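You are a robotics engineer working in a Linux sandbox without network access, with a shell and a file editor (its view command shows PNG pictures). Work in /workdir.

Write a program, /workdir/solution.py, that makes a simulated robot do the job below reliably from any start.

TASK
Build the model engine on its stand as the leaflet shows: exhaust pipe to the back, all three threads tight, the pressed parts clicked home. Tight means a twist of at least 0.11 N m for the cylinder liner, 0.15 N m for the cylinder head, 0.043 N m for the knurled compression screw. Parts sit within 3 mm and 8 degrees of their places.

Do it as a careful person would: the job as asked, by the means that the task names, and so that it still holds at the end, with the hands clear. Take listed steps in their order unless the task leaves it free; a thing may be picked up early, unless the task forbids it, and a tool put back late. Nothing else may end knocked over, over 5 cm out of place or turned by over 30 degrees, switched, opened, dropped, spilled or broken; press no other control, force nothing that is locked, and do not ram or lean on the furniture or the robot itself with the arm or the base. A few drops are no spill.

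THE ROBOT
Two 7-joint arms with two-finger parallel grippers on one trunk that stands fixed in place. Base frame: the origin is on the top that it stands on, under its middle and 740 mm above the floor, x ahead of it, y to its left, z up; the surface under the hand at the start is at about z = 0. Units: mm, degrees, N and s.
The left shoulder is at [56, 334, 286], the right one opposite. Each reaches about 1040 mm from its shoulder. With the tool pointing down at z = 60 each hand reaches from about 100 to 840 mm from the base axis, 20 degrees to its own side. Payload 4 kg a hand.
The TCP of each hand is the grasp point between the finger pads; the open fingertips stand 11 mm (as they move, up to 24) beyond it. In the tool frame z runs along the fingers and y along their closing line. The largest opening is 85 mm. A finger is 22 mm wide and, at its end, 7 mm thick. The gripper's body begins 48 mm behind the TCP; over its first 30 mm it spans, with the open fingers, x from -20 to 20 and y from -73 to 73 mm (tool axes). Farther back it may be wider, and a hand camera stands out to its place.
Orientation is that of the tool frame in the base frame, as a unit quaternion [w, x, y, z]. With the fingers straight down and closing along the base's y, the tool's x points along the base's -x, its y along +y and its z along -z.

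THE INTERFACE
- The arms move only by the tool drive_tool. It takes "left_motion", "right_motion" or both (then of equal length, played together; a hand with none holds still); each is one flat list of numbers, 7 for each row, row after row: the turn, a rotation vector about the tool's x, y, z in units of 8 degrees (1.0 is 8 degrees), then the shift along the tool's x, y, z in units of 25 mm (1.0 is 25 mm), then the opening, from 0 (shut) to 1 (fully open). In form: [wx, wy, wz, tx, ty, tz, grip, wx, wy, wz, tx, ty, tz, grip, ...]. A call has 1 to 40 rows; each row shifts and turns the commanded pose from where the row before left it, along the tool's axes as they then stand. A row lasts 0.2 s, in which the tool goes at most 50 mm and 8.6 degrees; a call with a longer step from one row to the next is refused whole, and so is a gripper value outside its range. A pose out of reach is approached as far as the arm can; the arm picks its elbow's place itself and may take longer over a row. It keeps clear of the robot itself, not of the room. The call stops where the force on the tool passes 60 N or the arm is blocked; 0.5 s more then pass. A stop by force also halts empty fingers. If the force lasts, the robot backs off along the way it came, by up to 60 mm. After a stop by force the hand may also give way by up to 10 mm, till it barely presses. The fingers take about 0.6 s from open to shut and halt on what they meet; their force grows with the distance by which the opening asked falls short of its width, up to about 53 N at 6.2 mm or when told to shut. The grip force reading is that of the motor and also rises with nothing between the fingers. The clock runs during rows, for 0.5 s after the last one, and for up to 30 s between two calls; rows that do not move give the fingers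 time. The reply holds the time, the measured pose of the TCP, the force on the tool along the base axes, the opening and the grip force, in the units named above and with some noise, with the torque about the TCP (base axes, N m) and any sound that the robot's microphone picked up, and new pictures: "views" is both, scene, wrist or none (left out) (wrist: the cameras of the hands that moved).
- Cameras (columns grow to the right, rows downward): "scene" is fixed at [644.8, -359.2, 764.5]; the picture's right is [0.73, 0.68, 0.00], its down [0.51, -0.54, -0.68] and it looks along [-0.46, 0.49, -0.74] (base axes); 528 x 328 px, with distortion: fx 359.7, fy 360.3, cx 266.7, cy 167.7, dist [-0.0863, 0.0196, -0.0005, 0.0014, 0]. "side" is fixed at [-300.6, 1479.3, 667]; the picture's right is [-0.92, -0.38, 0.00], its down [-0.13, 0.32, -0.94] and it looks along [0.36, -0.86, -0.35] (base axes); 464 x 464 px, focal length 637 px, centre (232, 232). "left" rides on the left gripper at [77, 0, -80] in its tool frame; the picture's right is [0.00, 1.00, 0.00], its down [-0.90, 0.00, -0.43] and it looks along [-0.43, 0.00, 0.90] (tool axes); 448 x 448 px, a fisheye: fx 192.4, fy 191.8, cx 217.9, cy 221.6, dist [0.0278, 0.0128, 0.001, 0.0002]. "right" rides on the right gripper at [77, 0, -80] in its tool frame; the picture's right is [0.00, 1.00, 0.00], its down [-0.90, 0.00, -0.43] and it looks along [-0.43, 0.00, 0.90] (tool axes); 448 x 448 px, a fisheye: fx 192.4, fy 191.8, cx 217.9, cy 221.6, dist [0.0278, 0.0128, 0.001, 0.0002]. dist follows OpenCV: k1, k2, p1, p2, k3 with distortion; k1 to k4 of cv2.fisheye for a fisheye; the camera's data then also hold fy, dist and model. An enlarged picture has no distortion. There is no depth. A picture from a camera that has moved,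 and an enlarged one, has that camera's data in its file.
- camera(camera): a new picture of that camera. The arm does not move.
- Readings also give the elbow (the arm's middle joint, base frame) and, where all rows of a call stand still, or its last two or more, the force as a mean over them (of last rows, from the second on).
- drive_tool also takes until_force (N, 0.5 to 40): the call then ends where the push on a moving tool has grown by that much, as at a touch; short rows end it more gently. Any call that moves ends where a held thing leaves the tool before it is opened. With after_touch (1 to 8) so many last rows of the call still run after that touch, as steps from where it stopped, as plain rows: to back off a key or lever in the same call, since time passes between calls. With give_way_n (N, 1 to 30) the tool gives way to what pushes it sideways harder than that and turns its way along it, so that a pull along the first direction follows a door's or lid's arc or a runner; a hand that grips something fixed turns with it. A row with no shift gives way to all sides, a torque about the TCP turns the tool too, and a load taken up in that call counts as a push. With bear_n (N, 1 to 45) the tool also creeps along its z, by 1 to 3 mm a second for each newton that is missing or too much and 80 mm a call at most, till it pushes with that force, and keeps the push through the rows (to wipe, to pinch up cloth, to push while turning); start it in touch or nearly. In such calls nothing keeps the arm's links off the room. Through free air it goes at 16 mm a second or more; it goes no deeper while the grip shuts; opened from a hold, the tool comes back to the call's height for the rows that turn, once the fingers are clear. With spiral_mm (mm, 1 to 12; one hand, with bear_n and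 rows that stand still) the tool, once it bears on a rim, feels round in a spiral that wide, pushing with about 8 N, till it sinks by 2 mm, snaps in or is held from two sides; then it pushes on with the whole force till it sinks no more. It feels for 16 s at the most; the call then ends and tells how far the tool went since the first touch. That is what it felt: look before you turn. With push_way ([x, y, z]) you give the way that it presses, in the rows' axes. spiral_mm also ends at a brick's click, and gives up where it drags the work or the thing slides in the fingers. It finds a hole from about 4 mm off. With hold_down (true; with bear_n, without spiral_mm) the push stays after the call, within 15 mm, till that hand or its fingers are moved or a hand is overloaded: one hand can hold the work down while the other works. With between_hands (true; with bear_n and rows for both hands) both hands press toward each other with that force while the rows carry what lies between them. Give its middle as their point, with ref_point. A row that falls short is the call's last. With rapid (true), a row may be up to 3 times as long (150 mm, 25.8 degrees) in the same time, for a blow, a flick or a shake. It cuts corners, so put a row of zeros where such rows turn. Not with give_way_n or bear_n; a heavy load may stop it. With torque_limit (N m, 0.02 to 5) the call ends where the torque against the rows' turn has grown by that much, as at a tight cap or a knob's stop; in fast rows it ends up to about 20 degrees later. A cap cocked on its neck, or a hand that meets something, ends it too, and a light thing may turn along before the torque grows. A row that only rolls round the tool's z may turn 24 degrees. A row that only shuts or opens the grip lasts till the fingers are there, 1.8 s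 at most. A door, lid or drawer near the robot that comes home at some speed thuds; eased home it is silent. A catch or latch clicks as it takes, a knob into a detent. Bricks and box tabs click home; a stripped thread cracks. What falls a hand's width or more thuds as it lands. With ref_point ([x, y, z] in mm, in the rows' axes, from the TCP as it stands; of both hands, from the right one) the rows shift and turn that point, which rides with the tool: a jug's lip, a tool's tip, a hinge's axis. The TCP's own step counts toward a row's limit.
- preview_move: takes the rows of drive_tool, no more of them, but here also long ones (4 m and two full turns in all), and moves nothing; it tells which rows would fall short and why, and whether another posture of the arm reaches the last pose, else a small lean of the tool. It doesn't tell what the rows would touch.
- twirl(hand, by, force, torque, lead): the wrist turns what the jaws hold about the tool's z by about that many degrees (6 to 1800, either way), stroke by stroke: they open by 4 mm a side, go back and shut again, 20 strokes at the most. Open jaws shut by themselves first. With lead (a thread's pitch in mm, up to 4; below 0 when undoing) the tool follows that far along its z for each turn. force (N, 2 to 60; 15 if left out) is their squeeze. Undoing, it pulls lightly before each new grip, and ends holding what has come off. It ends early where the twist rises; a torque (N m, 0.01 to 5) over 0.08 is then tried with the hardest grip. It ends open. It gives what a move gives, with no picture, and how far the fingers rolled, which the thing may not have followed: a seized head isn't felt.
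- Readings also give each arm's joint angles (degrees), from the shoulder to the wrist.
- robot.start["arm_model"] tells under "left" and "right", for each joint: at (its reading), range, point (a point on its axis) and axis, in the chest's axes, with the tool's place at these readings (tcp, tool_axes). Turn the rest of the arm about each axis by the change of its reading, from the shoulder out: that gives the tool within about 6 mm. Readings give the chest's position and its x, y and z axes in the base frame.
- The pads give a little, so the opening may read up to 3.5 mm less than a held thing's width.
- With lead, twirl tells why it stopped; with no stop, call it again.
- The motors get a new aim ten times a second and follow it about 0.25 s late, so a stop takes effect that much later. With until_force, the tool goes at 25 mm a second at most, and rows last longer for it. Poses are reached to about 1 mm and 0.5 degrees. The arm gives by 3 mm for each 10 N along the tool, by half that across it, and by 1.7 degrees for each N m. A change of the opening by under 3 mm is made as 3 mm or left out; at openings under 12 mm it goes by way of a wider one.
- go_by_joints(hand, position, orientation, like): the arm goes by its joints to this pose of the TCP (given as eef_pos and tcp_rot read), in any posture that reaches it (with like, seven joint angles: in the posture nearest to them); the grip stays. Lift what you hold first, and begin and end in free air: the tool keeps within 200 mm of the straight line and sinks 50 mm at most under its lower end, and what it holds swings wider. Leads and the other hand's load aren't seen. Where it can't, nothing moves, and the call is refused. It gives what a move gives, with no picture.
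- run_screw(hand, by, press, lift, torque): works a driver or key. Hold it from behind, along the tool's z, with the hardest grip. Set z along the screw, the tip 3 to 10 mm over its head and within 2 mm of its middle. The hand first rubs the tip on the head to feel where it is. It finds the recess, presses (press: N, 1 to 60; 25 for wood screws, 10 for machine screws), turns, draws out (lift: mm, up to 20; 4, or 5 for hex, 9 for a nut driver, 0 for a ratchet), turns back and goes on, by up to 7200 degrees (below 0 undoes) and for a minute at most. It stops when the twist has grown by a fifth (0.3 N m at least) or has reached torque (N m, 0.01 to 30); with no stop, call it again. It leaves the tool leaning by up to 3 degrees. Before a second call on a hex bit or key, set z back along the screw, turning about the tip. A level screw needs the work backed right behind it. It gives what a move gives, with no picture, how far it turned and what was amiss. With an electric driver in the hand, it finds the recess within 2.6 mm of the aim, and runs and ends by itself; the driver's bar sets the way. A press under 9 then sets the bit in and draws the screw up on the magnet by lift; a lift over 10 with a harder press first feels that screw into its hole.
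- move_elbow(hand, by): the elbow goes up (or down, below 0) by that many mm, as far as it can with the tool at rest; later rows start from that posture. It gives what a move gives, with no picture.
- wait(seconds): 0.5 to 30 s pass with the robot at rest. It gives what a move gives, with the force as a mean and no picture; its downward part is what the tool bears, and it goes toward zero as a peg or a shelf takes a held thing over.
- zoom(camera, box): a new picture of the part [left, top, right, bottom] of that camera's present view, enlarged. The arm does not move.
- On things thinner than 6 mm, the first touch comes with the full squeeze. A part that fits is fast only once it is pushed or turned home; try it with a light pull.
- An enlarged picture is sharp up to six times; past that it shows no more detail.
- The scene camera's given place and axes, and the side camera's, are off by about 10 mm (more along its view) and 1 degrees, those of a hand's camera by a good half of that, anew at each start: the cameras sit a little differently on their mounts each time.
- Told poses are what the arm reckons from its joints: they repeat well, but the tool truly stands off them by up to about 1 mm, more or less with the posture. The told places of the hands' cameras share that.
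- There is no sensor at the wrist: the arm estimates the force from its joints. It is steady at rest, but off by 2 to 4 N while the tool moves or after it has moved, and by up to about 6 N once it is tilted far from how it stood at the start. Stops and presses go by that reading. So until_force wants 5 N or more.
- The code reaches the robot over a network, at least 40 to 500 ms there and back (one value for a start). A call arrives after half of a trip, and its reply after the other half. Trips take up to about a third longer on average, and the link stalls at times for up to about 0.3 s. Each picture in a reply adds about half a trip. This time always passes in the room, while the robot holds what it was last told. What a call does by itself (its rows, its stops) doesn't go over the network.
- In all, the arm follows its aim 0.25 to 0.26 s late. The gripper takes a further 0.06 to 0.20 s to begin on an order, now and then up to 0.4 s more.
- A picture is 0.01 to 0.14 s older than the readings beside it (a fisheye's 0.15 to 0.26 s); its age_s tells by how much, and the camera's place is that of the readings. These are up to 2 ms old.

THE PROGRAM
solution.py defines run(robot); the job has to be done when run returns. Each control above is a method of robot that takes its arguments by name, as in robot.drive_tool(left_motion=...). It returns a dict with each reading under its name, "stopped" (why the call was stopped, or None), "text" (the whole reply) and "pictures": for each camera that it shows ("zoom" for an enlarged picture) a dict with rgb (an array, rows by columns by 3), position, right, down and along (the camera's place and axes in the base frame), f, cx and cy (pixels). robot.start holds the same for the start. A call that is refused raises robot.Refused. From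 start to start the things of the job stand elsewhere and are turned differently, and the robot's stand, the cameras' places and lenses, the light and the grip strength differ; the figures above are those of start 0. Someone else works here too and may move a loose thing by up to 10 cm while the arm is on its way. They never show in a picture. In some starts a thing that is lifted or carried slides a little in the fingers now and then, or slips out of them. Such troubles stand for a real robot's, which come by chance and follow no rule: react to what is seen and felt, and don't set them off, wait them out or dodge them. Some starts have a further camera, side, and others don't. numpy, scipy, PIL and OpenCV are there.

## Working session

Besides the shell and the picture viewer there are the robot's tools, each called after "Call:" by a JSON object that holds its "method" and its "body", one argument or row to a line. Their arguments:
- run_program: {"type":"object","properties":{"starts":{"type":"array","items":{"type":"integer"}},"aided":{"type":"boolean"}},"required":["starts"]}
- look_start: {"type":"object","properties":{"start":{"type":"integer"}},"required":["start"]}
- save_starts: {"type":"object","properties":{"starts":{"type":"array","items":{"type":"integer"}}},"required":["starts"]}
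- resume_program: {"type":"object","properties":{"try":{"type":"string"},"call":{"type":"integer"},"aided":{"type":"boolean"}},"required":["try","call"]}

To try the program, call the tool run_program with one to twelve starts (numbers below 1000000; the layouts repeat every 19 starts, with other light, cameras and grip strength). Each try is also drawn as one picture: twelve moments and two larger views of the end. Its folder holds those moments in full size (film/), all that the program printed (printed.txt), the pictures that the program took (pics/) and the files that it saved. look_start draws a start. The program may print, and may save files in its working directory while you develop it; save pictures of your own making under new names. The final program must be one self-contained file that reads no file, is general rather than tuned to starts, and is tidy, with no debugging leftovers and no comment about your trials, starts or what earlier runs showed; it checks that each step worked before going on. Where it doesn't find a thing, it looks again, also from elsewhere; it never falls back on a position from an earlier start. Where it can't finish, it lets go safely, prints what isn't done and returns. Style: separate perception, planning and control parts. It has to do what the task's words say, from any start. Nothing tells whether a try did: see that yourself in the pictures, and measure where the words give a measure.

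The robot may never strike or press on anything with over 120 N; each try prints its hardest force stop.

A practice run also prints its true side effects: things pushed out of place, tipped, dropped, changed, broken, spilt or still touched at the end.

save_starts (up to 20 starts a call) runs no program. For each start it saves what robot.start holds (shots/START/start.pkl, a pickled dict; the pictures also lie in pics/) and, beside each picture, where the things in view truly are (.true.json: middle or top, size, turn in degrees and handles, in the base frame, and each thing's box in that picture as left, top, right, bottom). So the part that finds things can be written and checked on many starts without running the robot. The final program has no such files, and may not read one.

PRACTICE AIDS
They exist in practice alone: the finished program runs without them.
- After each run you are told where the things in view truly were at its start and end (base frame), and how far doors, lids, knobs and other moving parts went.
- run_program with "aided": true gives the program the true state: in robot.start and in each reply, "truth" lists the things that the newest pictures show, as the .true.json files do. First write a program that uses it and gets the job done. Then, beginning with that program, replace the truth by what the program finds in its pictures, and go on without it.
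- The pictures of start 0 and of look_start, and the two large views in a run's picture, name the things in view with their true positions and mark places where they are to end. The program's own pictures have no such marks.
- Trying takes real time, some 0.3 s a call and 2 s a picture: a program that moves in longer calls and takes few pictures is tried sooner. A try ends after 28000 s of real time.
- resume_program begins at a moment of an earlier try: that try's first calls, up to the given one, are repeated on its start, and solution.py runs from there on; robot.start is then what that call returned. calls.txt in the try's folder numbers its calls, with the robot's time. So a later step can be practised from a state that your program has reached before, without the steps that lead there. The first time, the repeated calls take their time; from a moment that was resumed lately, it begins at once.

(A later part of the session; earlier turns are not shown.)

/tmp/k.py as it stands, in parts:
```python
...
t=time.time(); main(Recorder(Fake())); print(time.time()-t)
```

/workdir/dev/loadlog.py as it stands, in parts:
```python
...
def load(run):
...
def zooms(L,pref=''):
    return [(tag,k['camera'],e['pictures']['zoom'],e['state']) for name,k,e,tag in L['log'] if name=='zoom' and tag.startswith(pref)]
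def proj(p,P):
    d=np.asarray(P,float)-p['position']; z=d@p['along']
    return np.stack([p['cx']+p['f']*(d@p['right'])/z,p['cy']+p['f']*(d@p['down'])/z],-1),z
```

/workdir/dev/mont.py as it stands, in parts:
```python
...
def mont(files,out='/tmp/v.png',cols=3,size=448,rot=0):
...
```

```bash
cd /workdir/dev; cat survey.py t_sur.py t2.py
```

```text
# ----------------------------------------------------------------------------
# Perception: the table as seen from above
# ----------------------------------------------------------------------------

CELL = 2.0
GROUND = np.stack(np.meshgrid(np.arange(-40, 721, CELL), np.arange(-660, 661, CELL), indexing="ij"), axis=-1)
BOARD_SIZE = np.array([240.0, 660.0, 15.0])
LEAFLET_WIDTH, LEAFLET_HEIGHT, LEAFLET_LEAN = 420.0, 310.0, 26.0

# Logarithms of red over green, blue over green and brightness, each with its spread.
COLOURS = {
    "board": ((-0.14, 0.16, 4.53), (0.05, 0.05, 0.30)),
    "table": ((0.22, -0.28, 4.96), (0.05, 0.05, 0.35)),
    "white": ((0.08, -0.13, 5.35), (0.05, 0.06, 0.15)),
    "steel": ((0.04, -0.02, 4.50), (0.06, 0.07, 0.45)),
    "black": ((0.02, 0.03, 3.25), (0.10, 0.10, 0.35)),
    "blue": ((-0.72, 0.45, 4.25), (0.20, 0.12, 0.45)),
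    "green": ((-0.45, -0.42, 4.30), (0.15, 0.15, 0.50)),
    "red": ((1.15, 0.00, 4.20), (0.30, 0.15, 0.45)),
    "brass": ((0.28, -0.90, 4.70), (0.10, 0.15, 0.45)),
    "yellow": ((0.27, -1.35, 4.80), (0.08, 0.20, 0.28)),
    "wood": ((0.45, -0.45, 4.55), (0.08, 0.10, 0.35)),
}


def ground_at(height):
    return np.dstack([GROUND, np.full(GROUND.shape[:2], height)])


def flatten(view, height):
    """A picture's colours, laid out on the ground grid at this height, and the cells that it covers."""
    pixels = view.project(ground_at(height)).astype(np.float32)
    image = np.log(cv2.GaussianBlur(view.rgb.astype(np.float32), (0, 0), 0.8) + 12)
    red, green, blue = cv2.split(cv2.remap(image, pixels, None, cv2.INTER_LINEAR))
    return np.dstack([red - green, blue - green, (red + green + blue) / 3]), view.inside(pixels, 1)


def disc(radius):
    size = 2 * int(round(radius / CELL)) + 1
    return cv2.getStructuringElement(cv2.MORPH_ELLIPSE, (size, size))


def blueness(views, height, region, threshold):
    """For each cell, from -1 where the pictures show no blue to 1 where they do.
    The threshold is drawn from what each camera sees in the region."""
    layers = [(image[..., 1] - image[..., 0], seen) for image, seen in (flatten(view, height) for view in views)]
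    votes, count = np.zeros(GROUND.shape[:2]), np.zeros(GROUND.shape[:2])
    for hand in {view.hand for view in views}:
        own = [layer for layer, view in zip(layers, views) if view.hand is hand]
        samples = np.concatenate([blue[seen & region] for blue, seen in own])
        for blue, seen in own if len(samples) else ():
            votes += seen * np.clip((blue - threshold(samples)) / 0.06, -1, 1)
            count += seen
    return votes / np.maximum(count, 1)


def find_rectangle(evidence, size, yaws, open_back=False):
    """How well a rectangle matches the evidence at best, and its middle and yaw there."""
    span = np.arange(-(np.hypot(*size) // (2 * CELL)) - 8, np.hypot(*size) // (2 * CELL) + 9) * CELL
    offsets = np.stack(np.meshgrid(span, span, indexing="ij"), axis=-1)

    def best_at(yaw):
        local = offsets @ turn(Z, yaw)[:2, :2]
        out = (np.abs(local) - np.asarray(size) / 2).max(axis=-1)
        kernel = np.clip(-out / CELL, -1, 1) * np.where(np.abs(out) < 12, 1.0, 0.25 * (out < 0))
        if open_back:
            kernel[local[..., 0] > 0] = 0
        match = cv2.filter2D(evidence, -1, kernel / np.abs(kernel).sum(), borderType=cv2.BORDER_CONSTANT)
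        return match.max(), GROUND.reshape(-1, 2)[match.argmax()], yaw

    rough = max(map(best_at, yaws), key=lambda found: found[0])[2]
    return max((best_at(rough + extra) for extra in np.arange(-2, 2.1, 0.5)), key=lambda found: found[0])


def find_board(views):
    blue = blueness(views, BOARD_SIZE[2], True, lambda samples: np.percentile(samples, [25, 92]) @ [0.4, 0.6])
    match, middle, yaw = find_rectangle(blue, BOARD_SIZE[:2], range(-32, 33, 4))
    return Box([*middle, BOARD_SIZE[2] / 2], BOARD_SIZE, turn(Z, yaw)) if match > 0.4 else None


def find_stand(views, board):
    """Finds the stand's plate on the board, and by its edges which way round it stands."""
    on_board = board.distance(ground_at(board.centre[2])) < 0
    blue = blueness(views, BOARD_SIZE[2] + Stand.PLATE, on_board, lambda samples: np.median(samples) - 0.16)
    match, middle, yaw = find_rectangle(-blue * on_board, Stand.SIZE, range(-90, 90, 4))

    def borne_out(stand):
        total = 0.0
        for view in views:
            pixels, normals, seen = view.trace(*stand.edges())
            if seen.any():
                total += ((view.support(pixels, normals, square_grid(10, 1), 1.0) - EDGE_BY_CHANCE) @ seen).max()
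        return total

    both = [Stand([*middle, BOARD_SIZE[2]], wrap(yaw + extra)) for extra in (0, 180)]
    return max(both, key=borne_out) if match > 0.35 else None


def colour_cast(samples, start):
    """The commonest hue among the samples near a first guess."""
    for spread in (0.1, 0.06, 0.04, 0.04):
        weight = np.exp(-np.sum((samples[:, :2] - start) ** 2, axis=1) / spread ** 2)
        start = (weight @ samples[:, :2] + start) / (weight.sum() + 1)
    return start


def shading(brightness, bare, level):
    """How brightly a surface is lit from place to place, as told by its bare cells."""
    small, bare = brightness[::4, ::4], bare[::4, ::4]
    smooth = np.full(small.shape, level, np.float32)
    for sigma, spread in ((12, 0.6), (8, 0.4), (4, 0.3)):
        weight = bare * np.exp(-((small - smooth) / spread) ** 2)
        smooth += cv2.GaussianBlur((small - smooth) * weight, (0, 0), sigma) / (cv2.GaussianBlur(weight, (0, 0), sigma) + 0.02)
    return cv2.resize(smooth, brightness.shape[::-1])


def hidden(view, solids, height):
    """The cells at this height that solids hide from a view."""
    mask, eye = np.zeros(GROUND.shape[:2], np.uint8), view.place
    for solid in solids:
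        rays = solid.corners(4.0) - eye
        shadow = eye[:2] + rays[:, :2] * (eye[2] - height) / np.maximum(-rays[:, 2:], 20)
        cells = ((shadow - GROUND[0, 0]) / CELL)[:, ::-1]
        cv2.fillConvexPoly(mask, cv2.convexHull(cells.round().astype(np.int32)), 1)
    return mask > 0


def colour_shares(samples):
    """For each sample, how likely it has each of the known colours."""
    means, spreads = np.array(list(COLOURS.values()), np.float32).transpose(1, 0, 2)
    odds = (1 + np.sum(((samples[:, None] - means) / spreads) ** 2, axis=2) / 6) ** -5
    return odds / (odds.sum(axis=1, keepdims=True) + 2e-4)


class Overview:
    """Pictures from above, with the light evened out and each cell sorted into the known colours."""

    HEIGHT = 18.0

    def __init__(self, views, board, solids):
        self.views, self.layers = views, []
        edge = board.distance(ground_at(board.centre[2]))
        self.on_board = edge < 0
        surfaces = {"board": edge < -5, "table": edge > 8}
        flat = [flatten(view, self.HEIGHT) for view in views]
        casts = {}
        for hand in {view.hand for view in views}:
            cast = np.zeros(2)
            for name, region in surfaces.items():
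                samples = [image[seen & region][::7] for view, (image, seen) in zip(views, flat) if view.hand is hand]
                casts[hand, name] = cast = colour_cast(np.vstack(samples) - COLOURS[name][0], cast)
        for view, (image, seen) in zip(views, flat):
            seen &= ~hidden(view, solids + view.blockers, self.HEIGHT)
            image -= self.light(image, {name: (seen & region, casts[view.hand, name]) for name, region in surfaces.items()})
            self.layers.append((colour_shares(image[seen]), seen))

    def light(self, image, surfaces):
        """What the light and the camera add to the colours, as told by the bare board and table."""
        bare, brightness = {}, {}
        for name, (region, cast) in surfaces.items():
            rest = image - np.float32(COLOURS[name][0])
            bare[name], brightness[name] = region & (np.linalg.norm(rest[..., :2] - cast, axis=2) < 0.09), rest[..., 2]
        level = np.median(np.concatenate([brightness[name][bare[name]] for name in surfaces] + [[0.0]]))
        board, table = (np.dstack([np.broadcast_to(cast, GROUND.shape), shading(brightness[name], bare[name], level)])
                        for name, (_, cast) in surfaces.items())
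        return np.where(self.on_board[..., None], board, table)

    def share(self, name):
        """For each picture, how likely each cell has this colour, and the cells that it shows."""
        for shares, seen in self.layers:
            likely = np.zeros(seen.shape, np.float32)
            likely[seen] = shares[:, list(COLOURS).index(name)]
            yield likely, seen

    def covered(self, height):
        """For each cell at this height, from -1 where the bare table or board shows to 1 where something covers it."""
        votes, count = np.zeros(GROUND.shape[:2]), np.zeros(GROUND.shape[:2])
        for view, (table, seen), (board, _) in zip(self.views, self.share("table"), self.share("board")):
            cells = (view.on_plane(view.project(ground_at(height)), self.HEIGHT)[..., :2] - GROUND[0, 0]) / CELL
            vote = np.dstack([1 - 2 * (table + board * self.on_board), np.ones(seen.shape)]) * seen[..., None]
            vote = cv2.remap(vote, cells[..., ::-1].astype(np.float32), None, cv2.INTER_LINEAR)
            votes, count = votes + vote[..., 0], count + vote[..., 1]
        return votes / np.maximum(count, 1)

    def find_leaflet(self):
        """The leaflet's solid, found by its foot."""
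        evidence = np.where(self.on_board, -1, self.covered(2.0))
        match, middle, yaw = find_rectangle(evidence, (120, LEAFLET_WIDTH), range(-32, 33, 4), open_back=True)
        if match < 0.4:
            return None
        foot, rot = np.append(middle, 0) - turn(Z, yaw) @ [60, 0, 0], turn(Z, yaw) @ turn(Y, LEAFLET_LEAN)
        return Box(foot + rot @ [40, 0, LEAFLET_HEIGHT / 2 - 10], [80, LEAFLET_WIDTH + 10, LEAFLET_HEIGHT + 20], rot)

    def find_clutter(self, places):
        """Whatever large thing lies on the table, apart from the parts at these places."""
        mask = (cv2.GaussianBlur(self.covered(10.0), (0, 0), 1.5) > 0) & ~self.on_board
        for part, place in places.items():
            mask &= np.linalg.norm(GROUND - place[:2], axis=2) > part.shape.reach + 6
        mask = cv2.morphologyEx(mask.astype(np.uint8), cv2.MORPH_CLOSE, disc(6))
        return Heap(cv2.morphologyEx(mask, cv2.MORPH_OPEN, disc(32)) > 0)

    def sightings(self, part, count=3):
        """The likeliest places of a part, each with how well it matches, the best first."""
        hole, core, apart = part.spot
        span = np.arange(-20, 21) * CELL
        radius = np.hypot(*np.meshgrid(span, span))
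        inner = (radius >= hole) & (radius <= core)
        outer = (radius > apart) & (radius <= apart + 7)
        kernel = inner / inner.sum() - outer / outer.sum() - 0.5 * (radius < hole - 3) / max(1, (radius < hole - 3).sum())
        total, weight = np.zeros(GROUND.shape[:2], np.float32), np.zeros(GROUND.shape[:2], np.float32)
        for view, (likely, seen) in zip(self.views, self.share(part.colour)):
            height = ground_at(part.shape.length * 0.6 + 10)
            cells = (view.on_plane(view.project(height), self.HEIGHT)[..., :2] - GROUND[0, 0]) / CELL
            shown = cv2.filter2D(seen.astype(np.float32), -1, inner / inner.sum()) ** 2
            match = np.dstack([cv2.filter2D(likely, -1, kernel) * shown, shown])
            match = cv2.remap(match, cells[..., ::-1].astype(np.float32), None, cv2.INTER_LINEAR)
            total, weight = total + match[..., 0], weight + match[..., 1]
        match, found = total / (weight + 0.3), []
        for _ in range(count):
            place = GROUND.reshape(-1, 2)[match.argmax()]
            level = BOARD_SIZE[2] * self.on_board.flat[match.argmax()]
            found.append((float(match.max()), np.append(place, level + min(part.shape.length, 2 * part.shape.radius) / 2)))
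            match[np.linalg.norm(GROUND - place, axis=2) < 30] = -1
        return found


class Heap:
    """A soft thing of unknown height, taken to rise steeply from its outline."""

    def __init__(self, mask):
        inside, outside = (cv2.distanceTransform(m.astype(np.uint8), cv2.DIST_L2, 5) for m in (mask, ~mask))
        self.outline = np.minimum(outside - inside, 500) * CELL

    def distance(self, points):
        cells = np.clip(np.round((points[..., :2] - GROUND[0, 0]) / CELL).astype(int), 0, np.array(self.outline.shape) - 1)
        beside, height = self.outline[cells[..., 0], cells[..., 1]], points[..., 2]
        return np.maximum(np.maximum(beside, height - 140), (height - 10 + 1.5 * beside) / 1.8)
from devlib import *
lib('a_geom','kin','space','view','shape','parts','survey')
for p,c,s in ((LINER,'steel',(0,12,30)),(RING,'steel',(14,20,24)),(JACKET,'red',(0,20,28)),(PISTON,'brass',(0,8,15)),(HEAD,'black',(0,14,28)),(SCREW,'steel',(0,6,12)),(VENTURI,'blue',(0,7,16)),(FILTER,'green',(0,11,19)),(TANK,'white',(0,17,34)),(CAP,'yellow',(0,9,17))): p.colour=c; p.spot=s
ims=[]
RUNS=['025_start%d'%i for i in (19,21,25,35,37)]
for r in RUNS:
    L=load(r); H={h:FH(h) for h in('left','right')}
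    for h,m in pickle.load(open('/workdir/runs/'+r+'/mounts.pkl','rb')).items(): H[h].mount=m
    T={t['name']:t for t in L['start']['truth']}
    V=views_of(L,'over',H,View,from_quat); t=time.time()
    b=find_board(V); s=find_stand(V,b)
    solids=[Cylinder([0, 0, 0], [0, 0, 65], 55),Box([-15, 0, 62], [180, 60, 125]),Cylinder([0, 0, 100], [-200, 0, 1000], 22)]+[Cylinder([56,y,0],[56,y,330],55) for y in (334,-334)]+s.solids()
    for v in V: v.blockers=[Box(v.p + v.R @ [0, side * (v.width / 2 + 7), fingertip(v.width) - 25], [22, 13, 50], v.R) for side in (-1, 1)]
    o=Overview(V,b,solids); lf=o.find_leaflet(); t1=time.time()-t
    o=Overview(V,b,solids+[lf]*bool(lf))
    l=T['model engine leaflet']; Rl=turn(Z,l['yaw']+90); foot=np.array(l['centre'])*[1,1,0]-Rl@[97,0,0]
    f2=lf.centre-lf.rot@[40,0,LEAFLET_HEIGHT/2-10]
    print(r,b.centre[:2]-T['engine board']['centre'][:2],s.origin[:2]-T['engine crankcase']['centre'][:2]+[0,5],s.yaw,'leaf',(f2-foot)[:2],heading(lf.rot[:,0])-l['yaw']-90,'%.1fs'%t1)
    places={}; line=''
    for p in KIT:
        S=o.sightings(p); c=np.array([t for n,t in T.items() if p.name in n][0]['centre'],float)-(np.array([10,7,0]) if p is RING else 0)
        e=[np.linalg.norm((q-c)[:2]) for m,q in S]; i=int(np.argmin(e)); places[p]=S[i][1]
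        line+='%s%s %.0f %.2f/%.2f  '%(p.name.split()[-1][:4],'!'*i,e[i],S[i][0],S[1 if i==0 else 0][0])
    print('   ',line)
    hp=o.find_clutter(places); cov=o.covered(10.)
    im=np.dstack([(cov+1)*127]*3).astype(np.uint8); im[hp.outline<0,2]=0
    n=sum(b*1 for a,b in o.share('steel')); st=sum(a*b for a,b in o.share('steel'))/np.maximum(1,n)
    im2=np.dstack([st*255,st*255,n*30+st*100]).clip(0,255).astype(np.uint8)
    for p in (LINER,RING,SCREW):
        for m,q in o.sightings(p,2): cv2.circle(im2,tuple(((q[:2]-GROUND[0,0])/CELL)[::-1].astype(int).tolist()),{LINER:18,RING:13,SCREW:8}[p],{LINER:(255,0,0),RING:(0,255,0),SCREW:(255,0,255)}[p])
    ims.append(np.vstack([im[::-1,::-1][30:],im2[::-1,::-1][30:]]))
ims+=[ims[0]*0]
cv2.imwrite('/tmp/v2.png',np.vstack([np.hstack(ims[i:i+3]) for i in (0,3)])[...,::-1])
def main(robot):
    cell=Cell(robot); sc=cell.scene
    for h in cell.hands: h.line(h.p+(390-h.p[2])*Z)
    sc.fixed['unknown']=Box([450,0,150],[600,1400,300]); 
    for h in cell.hands: h.park()
    for h,ys in zip(cell.hands,((380,190,0),(-380,-190))):
        cell.use(h); robot.tag='over'
        for y in ys:
            for x in (170,440):
                t=np.array([x,y,10.]); q=choose_view(h,t,185,460,Z)
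                if q is None: print('none',x,y); continue
                h.travel(q); h.zoom(t,185)
    del sc.fixed['unknown']; truth_scene(cell,TRUE); robot.tag='stand'
    for h in cell.hands: cell.calibrate(cell.use(h))
    pickle.dump({h.name:h.mount for h in cell.hands},open('mounts.pkl','wb'))
```

```bash
cd /workdir/dev; cat rec.py t0.py t1.py devlib.py off.py hist.py loadlog.py mont.py; ls ../runs
```

```text
# ---- development only ----
import pickle, time
np.set_printoptions(precision=2, suppress=True, linewidth=170)
class Recorder:
    def __init__(s, robot, verbose=False):
        s.robot=robot; s.start=robot.start; s.Refused=robot.Refused; s.log=[]; s.verbose=verbose; s.tag=''
    def __getattr__(s, name):
        f=getattr(s.robot,name)
        def g(**k):
            try: r=f(**k)
            except s.Refused as x:
                s.log.append((name,k,{'refused':str(x),'pictures':{}},s.tag)); print('   REFUSED',len(s.log),name,str(x)[:150]); raise
            e={a:b for a,b in r.items() if a!='pictures'}
            e['pictures']={c:{a:(b if a!='rgb' else cv2.imencode('.png',b)[1]) for a,b in p.items()} for c,p in (r.get('pictures') or {}).items()}
            s.log.append((name,k,e,s.tag))
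            if r.get('truth'): TRUE.update(truth(r))
            x=extra(r)
            if name not in('zoom','camera') and (s.verbose or any(w in x for w in ('sound','hear','click','crack','thud','stopped','block'))): print('   >',len(s.log),name,x[:400])
            return r
        return g
    def save(s):
        pickle.dump({'start':s.start,'log':s.log},open('log.pkl','wb'))
def truth(r):
    return {t['name']:t for t in r['truth']}
def extra(r):
    keys=('clock','left_','right_','chest ')
    return ' | '.join(l for l in r['text'].split('\n') if not l.startswith(keys) and 'joints allow' not in l)

TRUE={}
def true_of(part):
    for n,t in TRUE.items():
        if part.name in n: return 'true %s t%s'%(t['centre'],t['tilt'])
    return ''
def log(*a): print('[%d]'%len(REC.log),*[round(v,2) if isinstance(v,float) else v for v in a])
def truth_scene(cell,T):
    sc=cell.scene; b=np.array(T['engine board']['centre']); c=np.array(T['engine crankcase']['centre']); l=T['model engine leaflet']
    Rl=turn(Z,l['yaw']+90); foot=np.array(l['centre'])*[1,1,0]-Rl@[97,0,0]; Rt=Rl@turn(Y,26)
    sc.board=Box([b[0],b[1],7.5],[240,660,15]); sc.stand=Stand(c*[1,1,0]+[0,-5,15],0)
    sc.fixed.update({'board':sc.board,'leaflet':Box(foot+Rt@[60,0,150],[120,430,310],Rt),'shirt':Box([b[0]+129,b[1]-490,65],[230,210,130]),
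          'wallR':Box([300,b[1]-750,500],[2000,200,1000]),'wallL':Box([300,b[1]+720,500],[2000,200,1000])})
    for p in KIT:
        for n,t in T.items():
            if p.name in n: sc.rough[p]=np.array(t['centre'])-(np.array([10,7,0]) if p is RING else 0)
class _P(pickle.Pickler):
    def persistent_id(s,o):
        if isinstance(o,Recorder): return 'rec'
        if isinstance(o,Part): return 'p:'+o.name
        if isinstance(o,Shape): return 's:'+[p.name for p in KIT if p.shape is o][0]
        if isinstance(o,type) and o.__name__ in globals() and globals()[o.__name__] is o and o.__module__==__name__: return 'c:'+o.__name__
class _U(pickle.Unpickler):
    def persistent_load(s,i):
        if i=='rec': return REC
        if i[0]=='c': return globals()[i[2:]]
        p=[p for p in KIT if p.name==i[2:]][0]
        return p if i[0]=='p' else p.shape
def checkpoint(obj,name):
    _P(open('cp_%s.pkl'%name,'wb'),protocol=1).dump(obj); print('CHECKPOINT',name,'after call',len(REC.log))
def restore(path): return _U(open(path,'rb')).load()
def run(robot):
    global REC
    REC=Recorder(robot)
    if robot.start.get('truth'): TRUE.update(truth(robot.start))
    try: main(REC)
    finally: REC.save()
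def stood(part,foot,yaws=range(0,360,15)):
    return [Pose(part.shape,foot+part.shape.length/2*Z,turn(Z,y)) for y in yaws]
def over(cell,part,goals,without,rise):
    hand,held=cell.fetch(part,goals,without)
    goal,posture,cost=best_goal(hand,part,held,goals(hand),without)
    hand.travel(posture); held=cell.check_held(hand,part,held)
    p,R=tool_for(held,goal)
    hand.line(p+(rise+3)*Z,R,step=12); hand.settle(p+rise*Z,R)
    return hand,held,goal,p,R
def tinfo(hand,part):
    r=hand.robot.zoom(camera=hand.name,box=[100,100,340,340]); return [(t['yaw'],t['centre'],t['tilt']) for t in r['truth'] if part.name in t['name']]
def probe(hand,p,R,forces=(15,30,44),below=1):
    hand.line(p-below*Z,R,step=2,until_force=6); log('touch',hand.p-p,hand.force)
    for f in forces:
        hand.drive([hand.row()]*4,bear_n=f); log('bear',f,hand.p-p,hand.force)
def press(cell,hand,top,R,forces):
    hand.set_opening(0); p=top+fingertip(0)*Z
    hand.line(p+6*Z,R,step=15); hand.settle(p+6*Z,R)
    probe(hand,p,R,forces,6); hand.line(p+60*Z)
def stood(part,foot,yaws=range(0,360,15)):
    return [Pose(part.shape,foot+part.shape.length/2*Z,turn(Z,y)) for y in yaws]
def over(cell,part,goals,without,rise):
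    hand,held=cell.fetch(part,goals,without)
    goal,posture,cost=best_goal(hand,part,held,goals(hand),without)
    hand.travel(posture); held=cell.check_held(hand,part,held)
    p,R=tool_for(held,goal)
    hand.line(p+(rise+3)*Z,R,step=12); hand.settle(p+rise*Z,R)
    return hand,held,goal,p,R
def main(robot):
    cell=Cell(robot); truth_scene(cell,TRUE)
    for h in cell.hands: h.park()
    for h in cell.hands: cell.calibrate(cell.use(h))
    checkpoint(cell,'cal')
    part=LINER; goals=lambda h: stood(part,h.stand.at(Stand.BORE-6*Z))
    hand,held,goal,p,R=over(cell,part,goals,(part,),29)
    checkpoint((cell,hand,held,goal,p,R),'over')
    robot.verbose=True
    hand.line(p-1*Z,R,step=2,until_force=6); log(hand.p-p,hand.force)
    hand.drive([hand.row()]*3,bear_n=8); log(hand.p-p,hand.force)
    checkpoint((cell,hand,held,goal,p,R),'on')
    for i in range(3):
        hand.read(robot.twirl(hand=hand.name,by=360,force=20,torque=0.14,lead=1.0)); log(hand.p-p,hand.force,hand.q[6],hand.width)
        hand.zoom(goal.centre,50); log(true_of(part))
import sys,time; sys.path.insert(0,'/workdir/dev')
from loadlog import *; from mont import mont
def lib(*names):
    g=sys._getframe(1).f_globals
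    exec(compile(''.join(open('/workdir/dev/'+n+'.py').read() for n in names),'lib','exec'),g)
    open('/tmp/lib.py','w').write(''.join(open('/workdir/dev/'+n+'.py').read() for n in names))
np.set_printoptions(precision=2,suppress=True,linewidth=170)
class FH:
    def __init__(s,name): s.name=name; s.mount=(np.zeros(3),np.eye(3))
def views_of(L,pref,hands,View,from_quat):
    out=[]
    for tag,h,p,e in zooms(L,pref):
        H=hands[h]; H.p=np.array(e[h+'_eef_pos']); H.R=from_quat(e[h+'_tcp_rot']); H.width=e[h+'_width']
        out.append(View(p,H))
    return out
def draw(v,P,k=2,col=(255,255,0),im=None):
    if im is None: im=cv2.resize(v.rgb,None,fx=k,fy=k,interpolation=cv2.INTER_CUBIC)
    for u,w in v.project(P): cv2.circle(im,(int(round((u+.5)*k-.5)),int(round((w+.5)*k-.5))),0 if k<3 else 1,col,-1)
    return im
RUNS=['008_start0','009_start1/','009_start2','009_start5','009_start7','009_start8','009_start9','009_start12','009_start14','009_start15','008_start16','009_start18']

import pickle
from scipy.spatial.transform import Rotation as _R
def hands_of(r):
    M=pickle.load(open('/workdir/dev/mounts_cam.pkl','rb')); H={h:FH(h) for h in('left','right')}
    for h in H: H[h].mount=(M[r,h][:3],_R.from_rotvec(M[r,h][3:]).as_matrix())
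    return H
import sys,types,pickle,glob; sys.path.insert(0,'/workdir/dev')
import numpy as np
from loadlog import load,zooms
from mont import mont
from devlib import draw
def open_solution(modname=None):
    g=sys._getframe(1).f_globals
    exec(compile(open('/workdir/solution.py').read(),'/workdir/solution.py','exec'),g)
    class R: start={}; Refused=Exception
    g['REC']=g['Recorder'](R())
class End(BaseException): pass
class Fake:
    class Refused(Exception): pass
    def __init__(s,L,stop=None): s.start=L['start']; s.log=L['log'][:stop]; s.i=0
    def __getattr__(s,name):
        def g(**k):
            if s.i>=len(s.log): raise End()
            n,kk,e,tag=s.log[s.i]; s.i+=1
            if n!=name: print('DIVERGED at',s.i,n,name); raise End()
            if 'refused' in e: raise s.Refused(e['refused'])
            return e
        return g
def replay(run,stop=None,quiet=True,src=None):
    """runs the try's own program on its recorded replies; returns the frames at the end"""
    import io,contextlib,os,traceback
    g=sys._getframe(1).f_globals; L=load(run)
    exec(compile(src or open('/workdir/solution.py').read(),'/workdir/solution.py','exec'),g)
    g['REC']=R=g['Recorder'](Fake(L,stop)); R.light=True; g['TRUE'].update(g['truth'](L['start']) if L['start'].get('truth') else {}); g['checkpoint']=lambda *a:None
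    try:
        with contextlib.redirect_stdout(io.StringIO() if quiet else sys.stdout): g['main'](R)
    except BaseException as e:
        tb=e.__traceback__; fr={}
        while tb: fr[tb.tb_frame.f_code.co_name]=tb.tb_frame.f_locals; tb=tb.tb_next
        print(repr(e),list(fr)); return fr
import sys; sys.path.insert(0,'/workdir/dev')
from loadlog import *
np.set_printoptions(precision=1,suppress=True,linewidth=200)
L=load(sys.argv[1]); a,b=int(sys.argv[2]),int(sys.argv[3]); name=sys.argv[4] if len(sys.argv)>4 else None
for i,(n,k,e,tag) in enumerate(L['log'],1):
    if not a<=i<=b: continue
    h=k.get('hand') or k.get('camera') or ('left' if 'left_motion' in k else 'right')
    if h+'_eef_pos' in e:
        o={x:y for x,y in k.items() if 'motion' not in x and x not in('hand','position','orientation','like')}
        print(i,n[:5],h[0],'t%.0f'%e['clock'],np.array(e[h+'_eef_pos']),'F',np.array(e[h+'_force']),'Tz %.3f'%e[h+'_wrist_torque'][2],'w',e[h+'_width'],len(k.get(h+'_motion',[]))//7 or '',o or '',(e['stopped'] or '')[:70])
    else: print(i,n,[(t['centre'],t['tilt'],t['yaw']) for t in e.get('truth',[]) if name and name in t['name']])
import pickle, cv2, numpy as np, glob
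def load(run):
    d=sorted(glob.glob(f'/workdir/runs/{run}' if run.endswith('/') else f'/workdir/runs/{run}*'))[0] if not run.startswith('/') else run
    L=pickle.load(open(d+'/log.pkl','rb'))
    last=L['start']
    for name,k,e,tag in L['log']:
        if 'left_eef_pos' in e: last=e
        else: e['state']=last
        for c,p in e['pictures'].items():
            p['rgb']=cv2.imdecode(p['rgb'],cv2.IMREAD_COLOR)
    return L
def zooms(L,pref=''):
    return [(tag,k['camera'],e['pictures']['zoom'],e['state']) for name,k,e,tag in L['log'] if name=='zoom' and tag.startswith(pref)]
def proj(p,P):
    d=np.asarray(P,float)-p['position']; z=d@p['along']
    return np.stack([p['cx']+p['f']*(d@p['right'])/z,p['cy']+p['f']*(d@p['down'])/z],-1),z
import sys
from PIL import Image, ImageDraw
def mont(files,out='/tmp/v.png',cols=3,size=448,rot=0):
    n=len(files);rows=(n+cols-1)//cols
    im=Image.new('RGB',(cols*size,rows*size))
    for i,f in enumerate(files):
        a=Image.open(f).convert('RGB') if isinstance(f,str) else Image.fromarray(f)
        if rot: a=a.rotate(rot)
        k=size/max(a.size); a=a.resize((int(a.size[0]*k),int(a.size[1]*k)),Image.LANCZOS)
        if isinstance(f,str): ImageDraw.Draw(a).text((3,3),f.split('/')[-1],fill=(255,255,0))
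        im.paste(a,((i%cols)*size,(i//cols)*size))
    im.save(out)
if __name__=='__main__':
    mont(sys.argv[3:],cols=int(sys.argv[1]),size=int(sys.argv[2]))
002_start0
003_start0
004_start3
005_start3
006_start3
007_start3
008_start0
008_start16
009_start1
009_start12
009_start14
009_start15
009_start18
009_start2
009_start5
009_start7
009_start8
009_start9
010_start2
011_start2
012_start2
013_start5
014_start9
015_start9
016_start9
017_start9
018_start9
019_start9
020_start9
021_start9
022_start9
023_start9
024_start19
024_start21
024_start22
024_start23
024_start25
024_start29
024_start30
024_start32
024_start36
024_start37
025_start19
025_start21
025_start25
025_start35
025_start37
```

```bash
cd /workdir/dev; time python3 t_sur.py; ls ../shots | head -50; ls ../shots/0; cat ../runs/023_start9/printed.txt | head -60
```

```text
025_start19 [1. 0.] [ 1. -1.] -0.5 leaf [ 2.66 -0.03] 0.5 3.9s
    line 6 0.67/0.58  ring 4 0.49/0.24  jack 1 0.64/0.12  pist 2 0.84/0.51  head 5 0.88/0.35  scre! 325 0.59/0.65  vent 0 0.85/0.56  filt 8 0.27/0.02  tank 3 0.78/0.07  cap 1 0.52/0.05  
025_start21 [-1.  0.] [ 1. -1.] 0.5 leaf [-0.01 -1.35] 0.0 3.6s
    line 6 0.69/0.61  ring 1 0.46/0.23  jack 3 0.63/0.17  pist 0 0.85/0.66  head 10 0.52/0.38  scre!! 513 0.58/0.64  vent 3 0.86/0.62  filt 2 0.91/0.01  tank 5 0.78/0.42  cap 1 0.87/0.06  
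025_start25 [-1. -2.] [-1.  1.] 0.5 leaf [ 0.91 -0.58] 0.0 4.1s
    line 2 0.69/0.56  ring 4 0.26/0.19  jack 3 0.68/0.12  pist 3 0.80/0.46  head 6 0.82/0.25  scre!! 339 0.56/0.65  vent 0 0.90/0.60  filt 0 0.87/0.02  tank 4 0.67/0.09  cap 2 0.48/0.04  
025_start35 [1. 0.] [1. 1.] 0.0 leaf [0. 0.] 0.0 3.9s
    line 2 0.74/0.55  ring 1 0.38/0.14  jack 4 0.59/0.13  pist 0 0.84/0.61  head 4 0.59/0.32  scre!! 554 0.53/0.66  vent 1 0.90/0.59  filt 1 0.91/0.02  tank 4 0.83/0.37  cap 1 0.65/0.05  
025_start37 [-1.  0.] [1. 1.] -0.5 leaf [ 1.01 -0.12] -0.5 4.0s
    line 3 0.78/0.53  ring 1 0.35/0.14  jack 1 0.59/0.13  pist 3 0.69/0.61  head 4 0.84/0.35  scre! 373 0.60/0.64  vent 3 0.85/0.60  filt 2 0.75/0.04  tank 4 0.76/0.11  cap 3 0.45/0.03  
0
1
10
11
12
13
14
15
16
17
18
2
3
4
5
6
7
8
9
pics
start.pkl
   > 7 drive_tool stopped in row 5 (left hand): the force on the tool changed by as much as was asked; the commanded pose now lies on the row's line, as far along as the tool got
[7] touch [-0.08 -0.21  0.92] [-0.8  1.2  1.9]
[8] bear 20 [ 0.02 -0.21  0.72] [-3.7  4.8 20.9]
[9] bear 44 [ 0.02 -0.31  0.52] [-7.3  9.5 45.3]
[11] [(-59.0, [276.0, 63.0, 80.0], 0)]
CHECKPOINT filter0 after call 11
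[17] measured air filter left 3 [420.74   7.7   25.82] tilt 0.2 fit 0.80 true [420.0, 8.0, 27.0] t0
[20] hover air filter [-0.36  0.25  0.  ] fit 0.87
[23] gripped air filter 23.1 6.0 [-0.9  0.5  0.1]
[25] in hand air filter [-0.96  0.33  0.99] [ 0.17 -0.11  0.  ] fit 0.72
[30] in hand air filter [-0.72 -0.86 -0.12] [-0.12  0.32  0.  ] fit 0.78
CHECKPOINT filter after call 35
   > 37 drive_tool stopped in row 5 (left hand): the force on the tool changed by as much as was asked; the commanded pose now lies on the row's line, as far along as the tool got
[37] touch [-0.04 -0.36  6.02] [ 0.3  1.6 -1.9]
[38] bear 6 [0.66 0.54 1.22] [2.8 2.4 1.9]
[39] bear 10 [ 0.76  0.24 -0.08] [1.1 5.1 9.4]
[40] [(-59.0, [275.0, 63.0, 100.0], 0)]
[44] [(-59.0, [275.0, 63.0, 100.0], 0)]
   > 50 drive_tool stopped in row 3 (left hand): the force on the tool changed by as much as was asked; the commanded pose now lies on the row's line, as far along as the tool got
[50] touch [ 0.72 -0.41  4.52] [-0.8  1.7  1.5]
[51] bear 10 [ 0.92 -0.71  4.32] [-0.2  1.4 12.1]
[52] bear 15 [ 1.12 -0.91  4.22] [-0.6  2.2 14.6]
   > 53 drive_tool heard: snap
[53] bear 20 [ 1.22 -0.31  3.32] [-0.5  1.7 19.1]
[54] bear 30 [ 1.32 -0.51  3.32] [-2.4  3.2 28.7]
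[55] bear 44 [ 1.52 -0.61  3.22] [-3.6  6.  44.6]
[57] [(-59.0, [276.0, 63.0, 99.0], 0)]
CHECKPOINT tank0 after call 57
[66] measured fuel tank right 3 [ 430.61 -112.25   46.9 ] tilt 0.0 fit 0.55 true [431.0, -112.0, 45.0] t0
[69] hover fuel tank [-0.59 -0.14 -0.01] fit 0.73
[72] gripped fuel tank 38.8 18.0 [1.6 0.2 0.3]
[74] in hand fuel tank [-0.06  0.36  0.4 ] [-0.22  0.31 -0.  ] fit 0.60
[76] in hand fuel tank [-0.61 -0.79  0.14] [-0.16  0.3  -0.  ] fit 0.65
CHECKPOINT tank after call 78
   > 80 drive_tool stopped in row 11 (right hand): the force on the tool changed by as much as was asked; the commanded pose now lies on the row's line, as far along as the tool got
[80] touch [0.32 0.24 1.24] [-0.4 -0.5 -2.7]
[81] bear 6 [0.32 0.34 1.14] [-1.8 -2.8  7.6]
[82] bear 10 [0.42 0.44 1.14] [-2.4 -2.7 11.8]
[83] [(29.0, [275.0, -59.0, 57.0], 0)]
[87] [(29.0, [275.0, -59.0, 57.0], 0)]
   > 94 drive_tool stopped in row 6 (right hand): the force on the tool changed by as much as was asked; the commanded pose now lies on the row's line, as far along as the tool got
[94] touch [ 0.77  0.16 -0.51] [-0.1  1.8 -1.6]
[95] bear 10 [ 0.77  0.16 -0.61] [-1.3 -0.3  9.2]
[96] bear 15 [ 0.77  0.26 -0.61] [-2.2 -1.  14.1]
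[97] bear 20 [ 0.77  0.26 -0.61] [-2.8 -2.1 18.7]
[98] bear 30 [ 0.77  0.26 -0.71] [-3.5 -3.4 30.5]
[99] bear 44 [ 0.77  0.26 -0.81] [-5.6 -5.9 44.8]
[101] [(30.0, [275.0, -59.0, 57.0], 0)]
CHECKPOINT cap0 after call 101
[107] measured tank cap right 3 [ 290.33 -146.93   23.58] tilt 0.1 fit 0.86 true [291.0, -147.0, 22.0] t0
[110] hover tank cap [-0.17  0.18  0.  ] fit 0.91
[114] gripped tank cap 22.4 19.3 [ 0.3  0.3 -1.9]
[116] in hand tank cap [-0.48 -0.57  0.16] [-0.16  0.54  0.  ] fit 0.92
[118] in hand tank cap [-0.21 -0.08  0.08] [-0.01 -0.04  0.  ] fit 0.92
CHECKPOINT cap after call 121
   > 123 drive_tool stopped in row 8 (right hand): the force on the tool changed by as much as was asked; the commanded pose now lies on the row's line, as far along as the tool got
[123] touch [0.73 0.64 3.28] [-0.2 -1.1 -1.3]
[124] bear 6 [1.03 0.74 2.98] [0.3 1.2 6.3]
[125] bear 10 [1.23 1.04 2.88] [0.2 1.  8.8]
[126] [(76.0, [276.0, -58.0, 86.0], 0)]
real	0m59.093s
user	0m58.178s
sys	0m1.152s
```

View /workdir/start0/pics/000_scene.png

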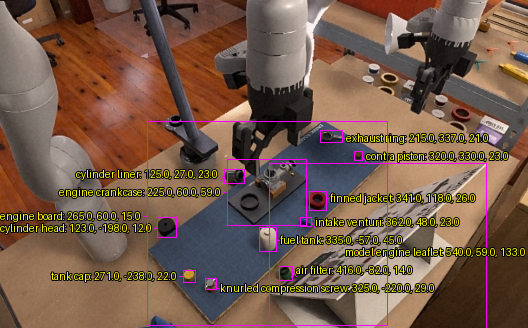

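View /tmp/v2.png

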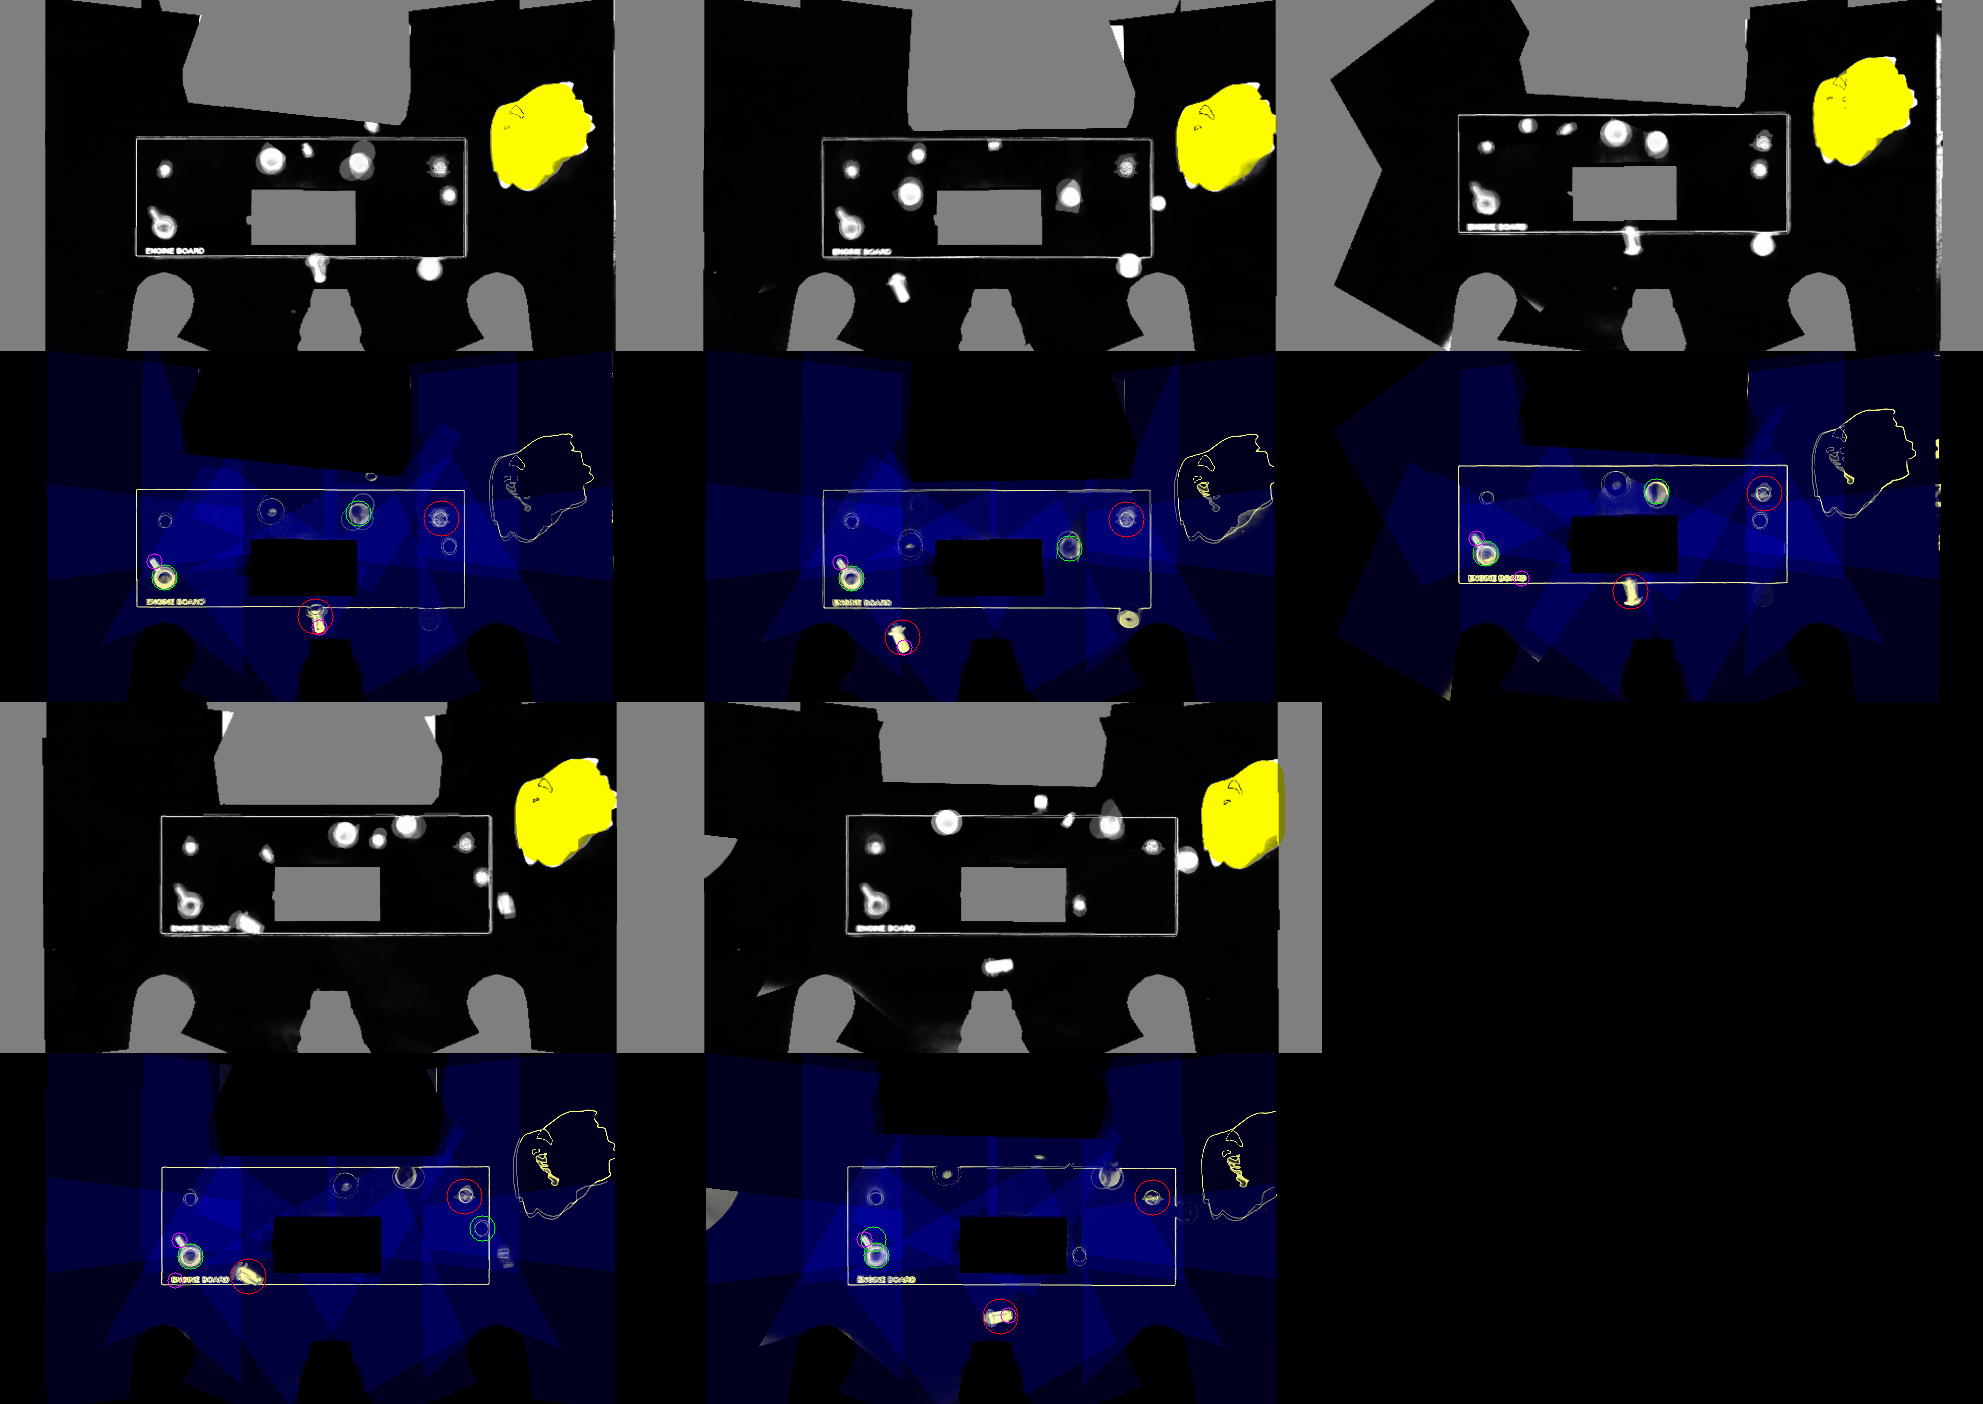

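```bash
cd /workdir/dev; cat > /tmp/s1.py <<'E'
import sys; sys.path.insert(0,'/workdir/dev')
from devlib import *
ims=[]
for r in ['025_start%d'%i for i in (19,21,25,35,37)]:
    L=load(r); T={t['name']:t for t in L['start']['truth']}
    c=np.array(T['knurled compression screw']['centre'],float); n=0
    for tag,h,p,e in zooms(L,'over'):
        u,z=proj(p,c); H,W=p['rgb'].shape[:2]
        if 30<u[0]<W-30 and 30<u[1]<H-30 and n<3:
            n+=1; x,y=int(u[0]),int(u[1]); ims.append(np.ascontiguousarray(p['rgb'][y-30:y+30,x-30:x+30]))
    print(r,n,H,W,p['f']/z)
mont(ims,cols=5,size=240)
E
python3 /tmp/s1.py
```

```text
025_start19 3 448 448 1.0846698949882185
025_start21 3 448 448 1.050247970735688
025_start25 3 448 448 1.0842271768910758
025_start35 2 448 448 1.0497032825289478
025_start37 2 448 448 1.0205864983444797
```

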